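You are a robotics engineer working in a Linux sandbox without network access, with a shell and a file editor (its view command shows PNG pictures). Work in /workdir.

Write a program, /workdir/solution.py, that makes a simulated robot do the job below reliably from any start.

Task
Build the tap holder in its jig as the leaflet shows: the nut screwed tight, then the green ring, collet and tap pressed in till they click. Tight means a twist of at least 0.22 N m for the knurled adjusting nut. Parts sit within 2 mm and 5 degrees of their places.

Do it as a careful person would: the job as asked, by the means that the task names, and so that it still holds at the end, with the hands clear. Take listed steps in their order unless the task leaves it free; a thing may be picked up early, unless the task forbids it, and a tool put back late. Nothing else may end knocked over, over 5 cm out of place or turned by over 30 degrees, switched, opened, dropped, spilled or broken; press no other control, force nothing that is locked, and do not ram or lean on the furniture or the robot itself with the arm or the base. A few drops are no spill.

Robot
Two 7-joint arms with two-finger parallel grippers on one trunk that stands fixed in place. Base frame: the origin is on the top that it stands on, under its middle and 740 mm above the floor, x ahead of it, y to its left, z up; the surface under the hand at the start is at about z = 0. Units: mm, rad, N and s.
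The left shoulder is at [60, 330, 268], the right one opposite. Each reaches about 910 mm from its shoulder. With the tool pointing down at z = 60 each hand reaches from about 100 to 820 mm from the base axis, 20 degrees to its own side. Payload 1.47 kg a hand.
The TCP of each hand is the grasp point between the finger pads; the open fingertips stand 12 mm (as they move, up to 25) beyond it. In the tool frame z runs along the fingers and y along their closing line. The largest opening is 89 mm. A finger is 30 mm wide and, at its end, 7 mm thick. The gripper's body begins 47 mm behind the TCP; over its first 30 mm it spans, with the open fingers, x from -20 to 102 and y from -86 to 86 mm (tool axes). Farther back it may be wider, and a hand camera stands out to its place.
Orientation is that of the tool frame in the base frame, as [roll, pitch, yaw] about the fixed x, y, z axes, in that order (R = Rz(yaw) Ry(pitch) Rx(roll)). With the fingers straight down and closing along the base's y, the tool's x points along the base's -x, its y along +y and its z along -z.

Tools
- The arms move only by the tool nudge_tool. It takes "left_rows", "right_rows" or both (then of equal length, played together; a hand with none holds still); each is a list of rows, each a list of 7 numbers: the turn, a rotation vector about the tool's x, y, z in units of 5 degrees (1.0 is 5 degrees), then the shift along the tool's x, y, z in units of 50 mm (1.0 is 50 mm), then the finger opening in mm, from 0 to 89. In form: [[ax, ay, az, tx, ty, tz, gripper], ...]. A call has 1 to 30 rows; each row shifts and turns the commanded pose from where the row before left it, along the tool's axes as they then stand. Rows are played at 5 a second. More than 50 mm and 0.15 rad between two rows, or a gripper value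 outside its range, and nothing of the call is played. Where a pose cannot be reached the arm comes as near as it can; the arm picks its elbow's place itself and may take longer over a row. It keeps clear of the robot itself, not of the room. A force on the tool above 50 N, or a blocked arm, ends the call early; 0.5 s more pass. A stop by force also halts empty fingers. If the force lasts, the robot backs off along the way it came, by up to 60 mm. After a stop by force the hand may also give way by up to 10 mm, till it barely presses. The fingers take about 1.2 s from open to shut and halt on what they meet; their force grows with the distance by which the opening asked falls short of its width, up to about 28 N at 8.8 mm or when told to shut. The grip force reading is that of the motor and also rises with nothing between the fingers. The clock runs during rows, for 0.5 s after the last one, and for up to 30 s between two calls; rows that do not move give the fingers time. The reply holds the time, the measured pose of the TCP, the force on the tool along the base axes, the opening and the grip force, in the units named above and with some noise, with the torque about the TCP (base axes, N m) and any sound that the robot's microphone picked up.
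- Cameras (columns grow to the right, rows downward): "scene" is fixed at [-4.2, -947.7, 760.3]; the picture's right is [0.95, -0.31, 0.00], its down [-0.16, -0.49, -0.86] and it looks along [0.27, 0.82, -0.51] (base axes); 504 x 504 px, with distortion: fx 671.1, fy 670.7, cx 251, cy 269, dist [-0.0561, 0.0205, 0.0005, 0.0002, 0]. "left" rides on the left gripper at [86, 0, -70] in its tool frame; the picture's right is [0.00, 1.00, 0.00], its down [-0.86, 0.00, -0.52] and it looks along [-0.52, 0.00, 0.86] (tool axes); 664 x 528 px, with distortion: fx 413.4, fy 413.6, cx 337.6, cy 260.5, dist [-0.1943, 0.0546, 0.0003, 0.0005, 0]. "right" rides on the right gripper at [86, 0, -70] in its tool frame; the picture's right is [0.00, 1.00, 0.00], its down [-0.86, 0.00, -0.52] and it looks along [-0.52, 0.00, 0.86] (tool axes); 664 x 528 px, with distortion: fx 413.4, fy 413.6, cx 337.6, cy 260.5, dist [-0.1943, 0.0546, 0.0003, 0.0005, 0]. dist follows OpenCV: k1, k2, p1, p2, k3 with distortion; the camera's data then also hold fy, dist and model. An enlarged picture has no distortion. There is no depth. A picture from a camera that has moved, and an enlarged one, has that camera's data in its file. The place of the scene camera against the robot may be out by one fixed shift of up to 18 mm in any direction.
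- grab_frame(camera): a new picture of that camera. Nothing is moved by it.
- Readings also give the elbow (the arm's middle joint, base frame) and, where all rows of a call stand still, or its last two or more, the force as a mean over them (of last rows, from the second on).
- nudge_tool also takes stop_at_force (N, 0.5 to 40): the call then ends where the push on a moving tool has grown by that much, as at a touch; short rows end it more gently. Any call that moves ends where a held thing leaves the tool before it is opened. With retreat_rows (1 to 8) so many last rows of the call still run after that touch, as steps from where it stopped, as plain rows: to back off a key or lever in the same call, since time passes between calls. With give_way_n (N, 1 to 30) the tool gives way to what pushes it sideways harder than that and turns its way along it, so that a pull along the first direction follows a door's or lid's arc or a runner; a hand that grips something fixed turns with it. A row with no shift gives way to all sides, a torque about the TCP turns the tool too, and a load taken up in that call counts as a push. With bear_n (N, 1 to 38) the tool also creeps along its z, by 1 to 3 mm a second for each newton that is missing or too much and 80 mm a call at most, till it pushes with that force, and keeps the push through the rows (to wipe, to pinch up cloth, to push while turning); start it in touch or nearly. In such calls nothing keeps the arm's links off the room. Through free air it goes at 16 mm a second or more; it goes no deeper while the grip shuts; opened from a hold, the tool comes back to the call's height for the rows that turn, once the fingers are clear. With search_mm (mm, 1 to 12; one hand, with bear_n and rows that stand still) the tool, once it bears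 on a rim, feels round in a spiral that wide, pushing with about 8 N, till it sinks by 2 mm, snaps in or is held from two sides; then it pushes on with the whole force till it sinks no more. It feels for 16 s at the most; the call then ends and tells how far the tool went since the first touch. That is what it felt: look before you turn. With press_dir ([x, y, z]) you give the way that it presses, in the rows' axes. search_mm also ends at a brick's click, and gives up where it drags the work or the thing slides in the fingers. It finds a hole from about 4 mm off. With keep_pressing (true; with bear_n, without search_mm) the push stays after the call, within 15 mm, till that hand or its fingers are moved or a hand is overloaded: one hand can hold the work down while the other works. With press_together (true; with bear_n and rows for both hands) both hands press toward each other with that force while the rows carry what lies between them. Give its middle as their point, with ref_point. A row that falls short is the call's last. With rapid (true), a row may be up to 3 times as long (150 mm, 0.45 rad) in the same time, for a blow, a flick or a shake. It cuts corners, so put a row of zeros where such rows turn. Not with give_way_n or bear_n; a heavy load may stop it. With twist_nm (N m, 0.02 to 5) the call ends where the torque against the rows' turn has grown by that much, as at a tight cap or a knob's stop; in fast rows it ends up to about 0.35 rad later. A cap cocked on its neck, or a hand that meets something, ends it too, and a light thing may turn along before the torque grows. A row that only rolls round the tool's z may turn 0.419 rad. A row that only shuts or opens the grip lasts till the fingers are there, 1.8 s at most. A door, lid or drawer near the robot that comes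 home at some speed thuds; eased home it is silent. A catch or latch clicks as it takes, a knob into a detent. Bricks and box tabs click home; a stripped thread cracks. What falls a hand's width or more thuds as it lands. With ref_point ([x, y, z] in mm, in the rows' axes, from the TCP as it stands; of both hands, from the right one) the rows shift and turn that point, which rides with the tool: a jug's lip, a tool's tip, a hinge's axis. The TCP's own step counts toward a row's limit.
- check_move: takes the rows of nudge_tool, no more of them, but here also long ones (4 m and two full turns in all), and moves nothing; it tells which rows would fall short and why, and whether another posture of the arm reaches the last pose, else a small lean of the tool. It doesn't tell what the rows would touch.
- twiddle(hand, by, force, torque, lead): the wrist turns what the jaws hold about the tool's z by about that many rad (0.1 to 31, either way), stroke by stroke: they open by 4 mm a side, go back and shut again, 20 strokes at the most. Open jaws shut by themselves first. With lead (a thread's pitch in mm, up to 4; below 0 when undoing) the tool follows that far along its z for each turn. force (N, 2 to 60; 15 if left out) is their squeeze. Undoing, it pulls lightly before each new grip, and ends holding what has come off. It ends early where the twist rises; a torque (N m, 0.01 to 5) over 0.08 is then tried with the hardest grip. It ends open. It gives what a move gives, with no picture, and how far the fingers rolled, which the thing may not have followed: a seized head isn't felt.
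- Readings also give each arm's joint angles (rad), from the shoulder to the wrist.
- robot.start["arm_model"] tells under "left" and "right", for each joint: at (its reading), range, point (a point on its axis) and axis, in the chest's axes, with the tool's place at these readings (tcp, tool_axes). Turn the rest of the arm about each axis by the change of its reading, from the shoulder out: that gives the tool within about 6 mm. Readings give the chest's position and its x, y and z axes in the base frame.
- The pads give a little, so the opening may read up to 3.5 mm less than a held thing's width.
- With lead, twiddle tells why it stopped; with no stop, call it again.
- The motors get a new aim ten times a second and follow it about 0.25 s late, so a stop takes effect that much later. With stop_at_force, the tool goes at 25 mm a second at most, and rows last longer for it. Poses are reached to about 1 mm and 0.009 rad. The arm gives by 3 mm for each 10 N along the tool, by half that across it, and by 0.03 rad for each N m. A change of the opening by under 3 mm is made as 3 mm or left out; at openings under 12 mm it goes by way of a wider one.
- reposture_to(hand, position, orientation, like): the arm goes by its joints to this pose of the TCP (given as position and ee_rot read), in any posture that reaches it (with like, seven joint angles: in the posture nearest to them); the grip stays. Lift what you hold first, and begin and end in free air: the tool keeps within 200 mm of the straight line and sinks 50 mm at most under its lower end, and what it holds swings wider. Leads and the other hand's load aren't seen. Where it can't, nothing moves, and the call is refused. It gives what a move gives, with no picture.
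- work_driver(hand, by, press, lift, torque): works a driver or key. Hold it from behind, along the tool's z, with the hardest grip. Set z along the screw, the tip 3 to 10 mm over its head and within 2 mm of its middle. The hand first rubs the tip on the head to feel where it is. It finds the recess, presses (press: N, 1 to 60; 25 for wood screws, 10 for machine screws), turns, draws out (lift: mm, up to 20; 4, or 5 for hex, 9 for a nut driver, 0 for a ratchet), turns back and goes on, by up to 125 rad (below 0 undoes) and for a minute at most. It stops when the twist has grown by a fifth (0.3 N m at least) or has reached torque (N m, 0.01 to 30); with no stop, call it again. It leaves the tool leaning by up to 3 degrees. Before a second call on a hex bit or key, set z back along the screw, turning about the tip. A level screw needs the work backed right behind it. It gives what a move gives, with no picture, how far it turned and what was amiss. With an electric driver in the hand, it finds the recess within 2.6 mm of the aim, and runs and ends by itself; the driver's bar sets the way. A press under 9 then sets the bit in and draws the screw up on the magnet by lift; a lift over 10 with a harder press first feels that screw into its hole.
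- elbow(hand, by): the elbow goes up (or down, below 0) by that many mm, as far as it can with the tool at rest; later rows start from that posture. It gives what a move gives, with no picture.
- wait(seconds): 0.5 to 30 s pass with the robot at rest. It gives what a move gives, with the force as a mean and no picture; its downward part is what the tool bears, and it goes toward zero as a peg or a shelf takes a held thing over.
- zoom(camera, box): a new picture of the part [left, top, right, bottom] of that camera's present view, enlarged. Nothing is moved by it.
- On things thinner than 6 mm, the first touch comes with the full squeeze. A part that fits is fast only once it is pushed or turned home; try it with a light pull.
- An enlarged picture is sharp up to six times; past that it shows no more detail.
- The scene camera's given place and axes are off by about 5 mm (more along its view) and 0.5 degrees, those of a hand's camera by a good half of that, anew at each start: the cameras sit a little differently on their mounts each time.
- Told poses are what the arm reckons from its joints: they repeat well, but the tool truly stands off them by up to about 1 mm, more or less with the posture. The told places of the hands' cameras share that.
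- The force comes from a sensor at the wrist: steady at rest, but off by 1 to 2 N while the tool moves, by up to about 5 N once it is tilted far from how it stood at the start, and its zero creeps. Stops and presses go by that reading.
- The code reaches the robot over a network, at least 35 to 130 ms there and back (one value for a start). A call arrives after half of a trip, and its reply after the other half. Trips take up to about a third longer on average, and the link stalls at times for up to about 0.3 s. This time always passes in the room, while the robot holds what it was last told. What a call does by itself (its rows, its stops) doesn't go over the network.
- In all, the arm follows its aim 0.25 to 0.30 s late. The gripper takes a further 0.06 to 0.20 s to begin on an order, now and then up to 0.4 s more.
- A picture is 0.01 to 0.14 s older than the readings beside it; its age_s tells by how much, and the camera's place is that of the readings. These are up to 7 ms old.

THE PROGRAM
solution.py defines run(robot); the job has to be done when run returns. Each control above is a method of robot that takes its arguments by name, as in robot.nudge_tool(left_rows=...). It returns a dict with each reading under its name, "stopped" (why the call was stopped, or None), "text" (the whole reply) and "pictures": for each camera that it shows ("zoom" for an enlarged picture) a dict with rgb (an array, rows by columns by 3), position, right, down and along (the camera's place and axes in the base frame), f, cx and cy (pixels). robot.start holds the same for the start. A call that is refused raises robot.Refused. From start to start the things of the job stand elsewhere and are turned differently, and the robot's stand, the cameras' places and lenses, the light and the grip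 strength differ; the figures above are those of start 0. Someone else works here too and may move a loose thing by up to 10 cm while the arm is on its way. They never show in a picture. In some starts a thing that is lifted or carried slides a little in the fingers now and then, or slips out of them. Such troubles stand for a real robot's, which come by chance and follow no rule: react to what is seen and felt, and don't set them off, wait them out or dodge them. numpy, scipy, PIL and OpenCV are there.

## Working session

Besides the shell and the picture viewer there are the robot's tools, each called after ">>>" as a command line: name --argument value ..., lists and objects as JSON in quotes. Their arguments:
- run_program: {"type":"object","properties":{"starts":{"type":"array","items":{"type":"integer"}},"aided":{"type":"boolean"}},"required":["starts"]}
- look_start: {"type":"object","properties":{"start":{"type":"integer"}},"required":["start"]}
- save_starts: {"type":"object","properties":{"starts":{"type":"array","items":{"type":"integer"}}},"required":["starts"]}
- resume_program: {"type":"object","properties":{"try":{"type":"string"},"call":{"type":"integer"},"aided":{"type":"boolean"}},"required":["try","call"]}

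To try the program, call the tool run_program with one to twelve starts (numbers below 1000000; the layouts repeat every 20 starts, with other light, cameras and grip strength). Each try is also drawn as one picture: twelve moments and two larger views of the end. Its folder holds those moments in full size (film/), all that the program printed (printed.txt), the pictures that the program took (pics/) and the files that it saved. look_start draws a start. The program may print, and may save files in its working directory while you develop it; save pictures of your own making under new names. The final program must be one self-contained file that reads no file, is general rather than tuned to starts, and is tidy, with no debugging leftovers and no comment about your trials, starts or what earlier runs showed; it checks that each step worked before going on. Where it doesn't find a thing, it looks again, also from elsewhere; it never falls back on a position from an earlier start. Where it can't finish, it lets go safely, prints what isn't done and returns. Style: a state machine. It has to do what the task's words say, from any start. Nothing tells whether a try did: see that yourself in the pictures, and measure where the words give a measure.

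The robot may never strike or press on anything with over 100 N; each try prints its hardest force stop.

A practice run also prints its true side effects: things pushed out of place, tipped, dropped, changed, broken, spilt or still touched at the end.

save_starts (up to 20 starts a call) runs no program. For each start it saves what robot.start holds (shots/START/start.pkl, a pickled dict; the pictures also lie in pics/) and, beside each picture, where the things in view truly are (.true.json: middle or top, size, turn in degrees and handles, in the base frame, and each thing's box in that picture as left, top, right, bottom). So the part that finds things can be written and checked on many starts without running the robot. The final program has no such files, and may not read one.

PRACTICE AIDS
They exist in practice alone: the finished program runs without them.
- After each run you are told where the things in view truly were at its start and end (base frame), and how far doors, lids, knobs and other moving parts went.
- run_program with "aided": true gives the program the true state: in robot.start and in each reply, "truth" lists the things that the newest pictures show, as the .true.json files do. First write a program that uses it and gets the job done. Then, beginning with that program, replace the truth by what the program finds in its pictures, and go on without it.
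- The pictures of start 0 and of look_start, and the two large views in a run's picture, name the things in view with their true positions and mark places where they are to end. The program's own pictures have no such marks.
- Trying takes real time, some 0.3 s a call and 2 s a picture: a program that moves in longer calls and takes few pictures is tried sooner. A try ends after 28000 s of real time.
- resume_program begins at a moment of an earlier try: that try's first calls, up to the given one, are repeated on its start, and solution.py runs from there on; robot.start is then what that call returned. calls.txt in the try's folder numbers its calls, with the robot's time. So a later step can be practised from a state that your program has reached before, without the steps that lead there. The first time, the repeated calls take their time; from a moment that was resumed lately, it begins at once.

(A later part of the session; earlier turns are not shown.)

>>> run_program --starts '[203,205,209,210,213,215,216,219]'

```text
start 203: the program ran to its end; ended at 1012 s after 632 calls; force stops 0; side effects: none; picture: runs/040_start203/film.png
truly, at the start (base frame, mm): holder body middle [168.0, 168.0, 48.0], turned -26.0 degrees; friction disc middle [431.0, 375.0, 22.0], turned -90.0 degrees; drive ring middle [355.0, 299.0, 25.0], turned -90.0 degrees; friction disc middle [355.0, 375.0, 22.0], turned -90.0 degrees; pressure plate middle [231.0, -191.0, 23.0], turned -75.0 degrees; wave spring middle [431.0, 299.0, 23.0], turned -90.0 degrees; wave spring middle [251.0, -264.0, 23.0], turned -75.0 degrees; slip washer middle [430.0, 223.0, 22.0], turned -90.0 degrees; knurled adjusting nut middle [212.0, -117.0, 26.0], turned -75.0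 degrees; size ring middle [227.0, 47.0, 5.0], turned -85.0 degrees; tap collet middle [256.0, -72.0, 21.0], turned 151.0 degrees; machine tap middle [324.0, -245.0, 53.0], turned -75.0 degrees; ring board middle [393.0, 299.0, 13.0], turned -90.0 degrees; fittings board middle [268.0, -181.0, 16.0], turned -75.0 degrees; leaflet middle [635.0, 170.0, 133.0], turned -77.0 degrees
truly, at the end (base frame, mm): holder body middle [350.0, 50.0, 63.0], turned -89.0 degrees; friction disc middle [350.0, 49.0, 68.0], turned -118.0 degrees; drive ring middle [350.0, 49.0, 61.0], turned -62.0 degrees; friction disc middle [351.0, 50.0, 55.0], turned -118.0 degrees; pressure plate middle [350.0, 50.0, 72.0], turned -46.0 degrees; wave spring middle [350.0, 49.0, 77.0], turned -62.0 degrees; wave spring middle [351.0, 50.0, 82.0], turned -47.0 degrees; slip washer middle [350.0, 49.0, 86.0], turned -118.0 degrees; knurled adjusting nut middle [350.0, 50.0, 94.0], turned -1.0 degrees; size ring middle [350.0, 50.0, 106.0], turned -113.0 degrees; tap collet middle [350.0, 50.0, 109.0], turned 141.0 degrees; machine tap middle [350.0, 50.0, 140.0], turned -77.0 degrees
the tap holder is built

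start 205: the program ran to its end; ended at 1062 s after 697 calls; force stops 0; side effects: none; picture: runs/040_start205/film.png
truly, at the start (base frame, mm): holder body middle [211.0, -32.0, 48.0], turned 33.0 degrees; friction disc middle [280.0, 229.0, 22.0], turned -102.0 degrees; drive ring middle [190.0, 171.0, 25.0], turned -102.0 degrees; friction disc middle [206.0, 245.0, 22.0], turned -102.0 degrees; pressure plate middle [193.0, -218.0, 23.0], turned -99.0 degrees; wave spring middle [264.0, 155.0, 23.0], turned -102.0 degrees; slip washer middle [249.0, 81.0, 22.0], turned -102.0 degrees; knurled adjusting nut middle [206.0, -143.0, 26.0], turned -99.0 degrees; size ring middle [405.0, -223.0, 5.0], turned -168.0 degrees; tap collet middle [365.0, -365.0, 11.0], turned -18.0 degrees; machine tap middle [256.0, -305.0, 53.0], turned -99.0 degrees; leaflet middle [494.0, 230.0, 133.0], turned -83.0 degrees; ring board middle [227.0, 163.0, 13.0], turned -102.0 degrees; fittings board middle [231.0, -224.0, 16.0], turned -99.0 degrees
truly, at the end (base frame, mm): holder body middle [350.0, 0.0, 63.0], turned 91.0 degrees; friction disc middle [350.0, -1.0, 55.0], turned -129.0 degrees; drive ring middle [350.0, 0.0, 61.0], turned -73.0 degrees; pressure plate middle [350.0, -1.0, 72.0], turned -66.0 degrees; wave spring middle [350.0, -1.0, 77.0], turned -73.0 degrees; wave spring middle [350.0, 0.0, 82.0], turned -67.0 degrees; slip washer middle [350.0, 0.0, 86.0], turned -130.0 degrees; knurled adjusting nut middle [350.0, 0.0, 94.0], turned -25.0 degrees; size ring middle [350.0, 0.0, 106.0], turned -140.0 degrees; tap collet middle [350.0, 0.0, 109.0], turned -45.0 degrees; machine tap middle [350.0, 0.0, 140.0], turned -101.0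 degrees
grasp: the part left the fingers
the body's dogs didn't find the slots
the tap holder is built

start 209: the program ran to its end; ended at 1146 s after 680 calls; force stops 1, the hardest at 98 N; side effects: none; picture: runs/040_start209/film.png
truly, at the start (base frame, mm): holder body middle [479.0, 278.0, 48.0], turned -81.0 degrees; friction disc middle [330.0, 194.0, 22.0], turned -77.0 degrees; drive ring middle [273.0, 103.0, 25.0], turned -77.0 degrees; friction disc middle [256.0, 177.0, 22.0], turned -77.0 degrees; pressure plate middle [229.0, -316.0, 23.0], turned -95.0 degrees; wave spring middle [347.0, 120.0, 23.0], turned -77.0 degrees; wave spring middle [222.0, -392.0, 23.0], turned -95.0 degrees; slip washer middle [365.0, 46.0, 22.0], turned -77.0 degrees; knurled adjusting nut middle [235.0, -241.0, 26.0], turned -95.0 degrees; size ring middle [218.0, -153.0, 5.0], turned -131.0 degrees; tap collet middle [437.0, -416.0, 11.0], turned 178.0 degrees; machine tap middle [298.0, -399.0, 53.0], turned -95.0 degrees; ring board middle [310.0, 112.0, 13.0], turned -77.0 degrees; leaflet middle [573.0, 12.0, 133.0], turned -92.0 degrees; fittings board middle [266.0, -320.0, 16.0], turned -95.0 degrees
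truly, at the end (base frame, mm): holder body middle [350.0, -101.0, 63.0], turned -89.0 degrees; friction disc middle [350.0, -101.0, 68.0], turned -49.0 degrees; drive ring middle [350.0, -101.0, 61.0], turned -49.0 degrees; friction disc middle [350.0, -101.0, 55.0], turned -49.0 degrees; pressure plate middle [350.0, -100.0, 72.0], turned -97.0 degrees; wave spring middle [350.0, -101.0, 77.0], turned -106.0 degrees; slip washer middle [351.0, -101.0, 86.0], turned -106.0 degrees; knurled adjusting nut middle [350.0, -101.0, 94.0], turned -52.0 degrees; size ring middle [350.0, -101.0, 106.0], turned -159.0 degrees; tap collet middle [533.0, -419.0, 10.0], turned 76.0 degrees; machine tap middle [298.0, -399.0, 53.0], turned -95.0 degrees
the collet isn't where it seemed to be
the collet isn't where it seemed to be
the collet isn't where it seemed to be
the collet isn't where it seemed to be
the collet isn't where it seemed to be
the collet isn't where it seemed to be
the collet seems to have moved
the collet isn't where it seemed to be
the collet isn't where it seemed to be
the collet isn't where it seemed to be
find: stopped (left hand): the force on the tool passed its limit at 98 N (the readings are from after the stop); the commanded pose is now the measured one
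not fitted: collet, tap

start 210: the program ran to its end; ended at 1029 s after 661 calls; force stops 0; side effects: none; picture: runs/040_start210/film.png
truly, at the start (base frame, mm): holder body middle [371.0, 359.0, 48.0], turned -82.0 degrees; friction disc middle [301.0, 257.0, 22.0], turned -99.0 degrees; drive ring middle [214.0, 194.0, 25.0], turned -99.0 degrees; friction disc middle [226.0, 269.0, 22.0], turned -99.0 degrees; pressure plate middle [274.0, -219.0, 23.0], turned -102.0 degrees; wave spring middle [289.0, 182.0, 23.0], turned -99.0 degrees; wave spring middle [259.0, -293.0, 23.0], turned -102.0 degrees; slip washer middle [277.0, 107.0, 22.0], turned -99.0 degrees; knurled adjusting nut middle [289.0, -144.0, 26.0], turned -102.0 degrees; size ring middle [228.0, -58.0, 5.0], turned -42.0 degrees; tap collet middle [233.0, -163.0, 11.0], turned -109.0 degrees; machine tap middle [333.0, -308.0, 53.0], turned -102.0 degrees; fittings board middle [311.0, -226.0, 16.0], turned -102.0 degrees; leaflet middle [609.0, 174.0, 133.0], turned -97.0 degrees; ring board middle [252.0, 188.0, 13.0], turned -99.0 degrees
truly, at the end (base frame, mm): holder body middle [350.0, 0.0, 63.0], turned -89.0 degrees; friction disc middle [350.0, 0.0, 55.0], turned -126.0 degrees; drive ring middle [350.0, 1.0, 61.0], turned -71.0 degrees; pressure plate middle [351.0, 0.0, 72.0], turned -72.0 degrees; wave spring middle [351.0, 0.0, 77.0], turned -70.0 degrees; slip washer middle [351.0, 0.0, 86.0], turned -126.0 degrees; knurled adjusting nut middle [350.0, 0.0, 94.0], turned -115.0 degrees; size ring middle [350.0, 0.0, 106.0], turned -14.0 degrees; tap collet middle [350.0, 0.0, 109.0], turned -49.0 degrees; machine tap middle [350.0,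 0.0, 140.0], turned -73.0 degrees
the tap holder is built

start 213: the program ran to its end; ended at 997 s after 616 calls; force stops 0; side effects: none; picture: runs/040_start213/film.png
truly, at the start (base frame, mm): holder body middle [151.0, 111.0, 48.0], turned 1.0 degrees; friction disc middle [419.0, 219.0, 22.0], turned -96.0 degrees; drive ring middle [336.0, 151.0, 25.0], turned -96.0 degrees; friction disc middle [343.0, 227.0, 22.0], turned -96.0 degrees; pressure plate middle [207.0, -209.0, 23.0], turned -63.0 degrees; wave spring middle [411.0, 144.0, 23.0], turned -96.0 degrees; wave spring middle [241.0, -277.0, 23.0], turned -63.0 degrees; slip washer middle [404.0, 68.0, 22.0], turned -96.0 degrees; knurled adjusting nut middle [172.0, -141.0, 26.0], turned -63.0 degrees; size ring middle [219.0, -75.0, 15.0], turned -37.0 degrees; tap collet middle [206.0, -369.0, 11.0], turned -153.0 degrees; machine tap middle [309.0, -242.0, 53.0], turned -63.0 degrees; ring board middle [373.0, 147.0, 13.0], turned -96.0 degrees; leaflet middle [585.0, -55.0, 133.0], turned -93.0 degrees; fittings board middle [240.0, -192.0, 16.0], turned -63.0 degrees; tap box middle [670.0, -470.0, 11.0], turned -86.0 degrees
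truly, at the end (base frame, mm): holder body middle [350.0, -50.0, 63.0], turned 91.0 degrees; friction disc middle [350.0, -50.0, 68.0], turned -67.0 degrees; drive ring middle [350.0, -50.0, 61.0], turned -67.0 degrees; friction disc middle [350.0, -50.0, 55.0], turned -68.0 degrees; pressure plate middle [350.0, -50.0, 72.0], turned -35.0 degrees; wave spring middle [350.0, -50.0, 77.0], turned -67.0 degrees; wave spring middle [350.0, -50.0, 82.0], turned -64.0 degrees; slip washer middle [350.0, -50.0, 86.0], turned -68.0 degrees; knurled adjusting nut middle [350.0, -50.0, 94.0], turned -78.0 degrees; size ring middle [350.0, -50.0, 106.0], turned -66.0 degrees; tap collet middle [350.0, -50.0, 109.0], turned -34.0 degrees; machine tap middle [350.0, -50.0, 140.0], turned -35.0 degrees
the tap holder is built

start 215: the program ran to its end; ended at 1083 s after 684 calls; force stops 0; side effects: none; picture: runs/040_start215/film.png
truly, at the start (base frame, mm): holder body middle [216.0, 149.0, 48.0], turned -48.0 degrees; friction disc middle [387.0, 322.0, 22.0], turned -78.0 degrees; drive ring middle [328.0, 232.0, 25.0], turned -78.0 degrees; friction disc middle [312.0, 306.0, 22.0], turned -78.0 degrees; pressure plate middle [235.0, -246.0, 23.0], turned -66.0 degrees; wave spring middle [402.0, 248.0, 23.0], turned -78.0 degrees; wave spring middle [266.0, -316.0, 23.0], turned -66.0 degrees; slip washer middle [418.0, 173.0, 22.0], turned -78.0 degrees; knurled adjusting nut middle [204.0, -177.0, 26.0], turned -66.0 degrees; size ring middle [470.0, -283.0, 5.0], turned -75.0 degrees; tap collet middle [284.0, -79.0, 10.0], turned -108.0 degrees; machine tap middle [336.0, -285.0, 53.0], turned -66.0 degrees; leaflet middle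 [627.0, 139.0, 133.0], turned -91.0 degrees; ring board middle [365.0, 240.0, 13.0], turned -78.0 degrees; fittings board middle [270.0, -231.0, 16.0], turned -66.0 degrees
truly, at the end (base frame, mm): holder body middle [350.0, 0.0, 63.0], turned -89.0 degrees; friction disc middle [350.0, -1.0, 68.0], turned -106.0 degrees; drive ring middle [350.0, -1.0, 61.0], turned -107.0 degrees; friction disc middle [350.0, 0.0, 55.0], turned -49.0 degrees; pressure plate middle [351.0, 0.0, 72.0], turned -38.0 degrees; wave spring middle [350.0, 0.0, 77.0], turned -49.0 degrees; wave spring middle [351.0, 0.0, 82.0], turned -8.0 degrees; slip washer middle [350.0, 0.0, 86.0], turned -106.0 degrees; knurled adjusting nut middle [350.0, 0.0, 94.0], turned -56.0 degrees; size ring middle [350.0, 0.0, 106.0], turned -48.0 degrees; tap collet middle [350.0, 0.0, 109.0], turned 177.0 degrees; machine tap middle [350.0, 0.0, 140.0], turned -38.0 degrees
the collet seems to have moved
the collet isn't where it seemed to be
the tap holder is built

start 216: the program ran to its end; ended at 1119 s after 675 calls; force stops 0; side effects: none; picture: runs/040_start216/film.png
truly, at the start (base frame, mm): holder body middle [247.0, 388.0, 48.0], turned 75.0 degrees; friction disc middle [340.0, 274.0, 22.0], turned -82.0 degrees; drive ring middle [275.0, 189.0, 25.0], turned -82.0 degrees; friction disc middle [265.0, 264.0, 22.0], turned -82.0 degrees; pressure plate middle [184.0, -177.0, 23.0], turned -95.0 degrees; wave spring middle [351.0, 199.0, 23.0], turned -82.0 degrees; wave spring middle [178.0, -253.0, 23.0], turned -95.0 degrees; slip washer middle [361.0, 124.0, 22.0], turned -82.0 degrees; knurled adjusting nut middle [190.0, -102.0, 26.0], turned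 -95.0 degrees; size ring middle [244.0, -312.0, 10.0], turned -151.0 degrees; tap collet middle [456.0, -15.0, 11.0], turned 149.0 degrees; machine tap middle [254.0, -259.0, 53.0], turned -95.0 degrees; leaflet middle [639.0, 90.0, 133.0], turned -92.0 degrees; ring board middle [313.0, 194.0, 13.0], turned -82.0 degrees; fittings board middle [222.0, -180.0, 16.0], turned -95.0 degrees
truly, at the end (base frame, mm): holder body middle [350.0, 0.0, 63.0], turned 90.0 degrees; friction disc middle [350.0, 1.0, 55.0], turned -54.0 degrees; drive ring middle [351.0, 0.0, 61.0], turned -54.0 degrees; friction disc middle [351.0, 0.0, 68.0], turned -54.0 degrees; pressure plate middle [350.0, 0.0, 72.0], turned -67.0 degrees; wave spring middle [350.0, 0.0, 77.0], turned -54.0 degrees; wave spring middle [351.0, 0.0, 82.0], turned -34.0 degrees; slip washer middle [351.0, 0.0, 86.0], turned -112.0 degrees; knurled adjusting nut middle [350.0, 0.0, 94.0], turned -26.0 degrees; size ring middle [350.0, 0.0, 106.0], turned -124.0 degrees; tap collet middle [350.0, 0.0, 109.0], turned 117.0 degrees; machine tap middle [350.0, 0.0, 140.0], turned -66.0 degrees
insert: the part left the fingers
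the tap holder is built

start 219: the program ran to its end; ended at 1069 s after 666 calls; force stops 0; side effects: none; picture: runs/040_start219/film.png
truly, at the start (base frame, mm): holder body middle [142.0, 171.0, 48.0], turned 67.0 degrees; friction disc middle [324.0, 395.0, 22.0], turned -78.0 degrees; drive ring middle [266.0, 304.0, 25.0], turned -78.0 degrees; pressure plate middle [255.0, -188.0, 23.0], turned -86.0 degrees; wave spring middle [340.0, 320.0, 23.0], turned -78.0 degrees; wave spring middle [261.0, -263.0, 23.0], turned -86.0 degrees; slip washer middle [357.0, 246.0, 22.0], turned -78.0 degrees; knurled adjusting nut middle [249.0, -112.0, 26.0], turned -86.0 degrees; size ring middle [390.0, -12.0, 5.0], turned -147.0 degrees; tap collet middle [175.0, -37.0, 11.0], turned 146.0 degrees; machine tap middle [336.0, -258.0, 53.0], turned -86.0 degrees; leaflet middle [548.0, 205.0, 133.0], turned -86.0 degrees; ring board middle [303.0, 312.0, 13.0], turned -78.0 degrees; fittings board middle [293.0, -185.0, 16.0], turned -86.0 degrees; screw carton middle [630.0, 610.0, 30.0], turned -82.0 degrees
truly, at the end (base frame, mm): holder body middle [300.0, 50.0, 63.0], turned 90.0 degrees; friction disc middle [300.0, 50.0, 68.0], turned -51.0 degrees; drive ring middle [300.0, 50.0, 61.0], turned -49.0 degrees; pressure plate middle [300.0, 51.0, 72.0], turned -57.0 degrees; wave spring middle [300.0, 51.0, 77.0], turned -106.0 degrees; slip washer middle [300.0, 50.0, 86.0], turned -105.0 degrees; knurled adjusting nut middle [300.0, 50.0, 94.0], turned -146.0 degrees; size ring middle [300.0, 50.0, 106.0], turned -10.0 degrees; tap collet middle [-38.0, -105.0, 11.0], turned -156.0 degrees; machine tap middle [336.0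, -258.0, 53.0], turned -86.0 degrees
insert: the part left the fingers
the adjusting nut isn't where it seemed to be
grasp: the part left the fingers
insert: the part left the fingers
the collet isn't where it seemed to be
the collet isn't where it seemed to be
not fitted: collet, tap
```

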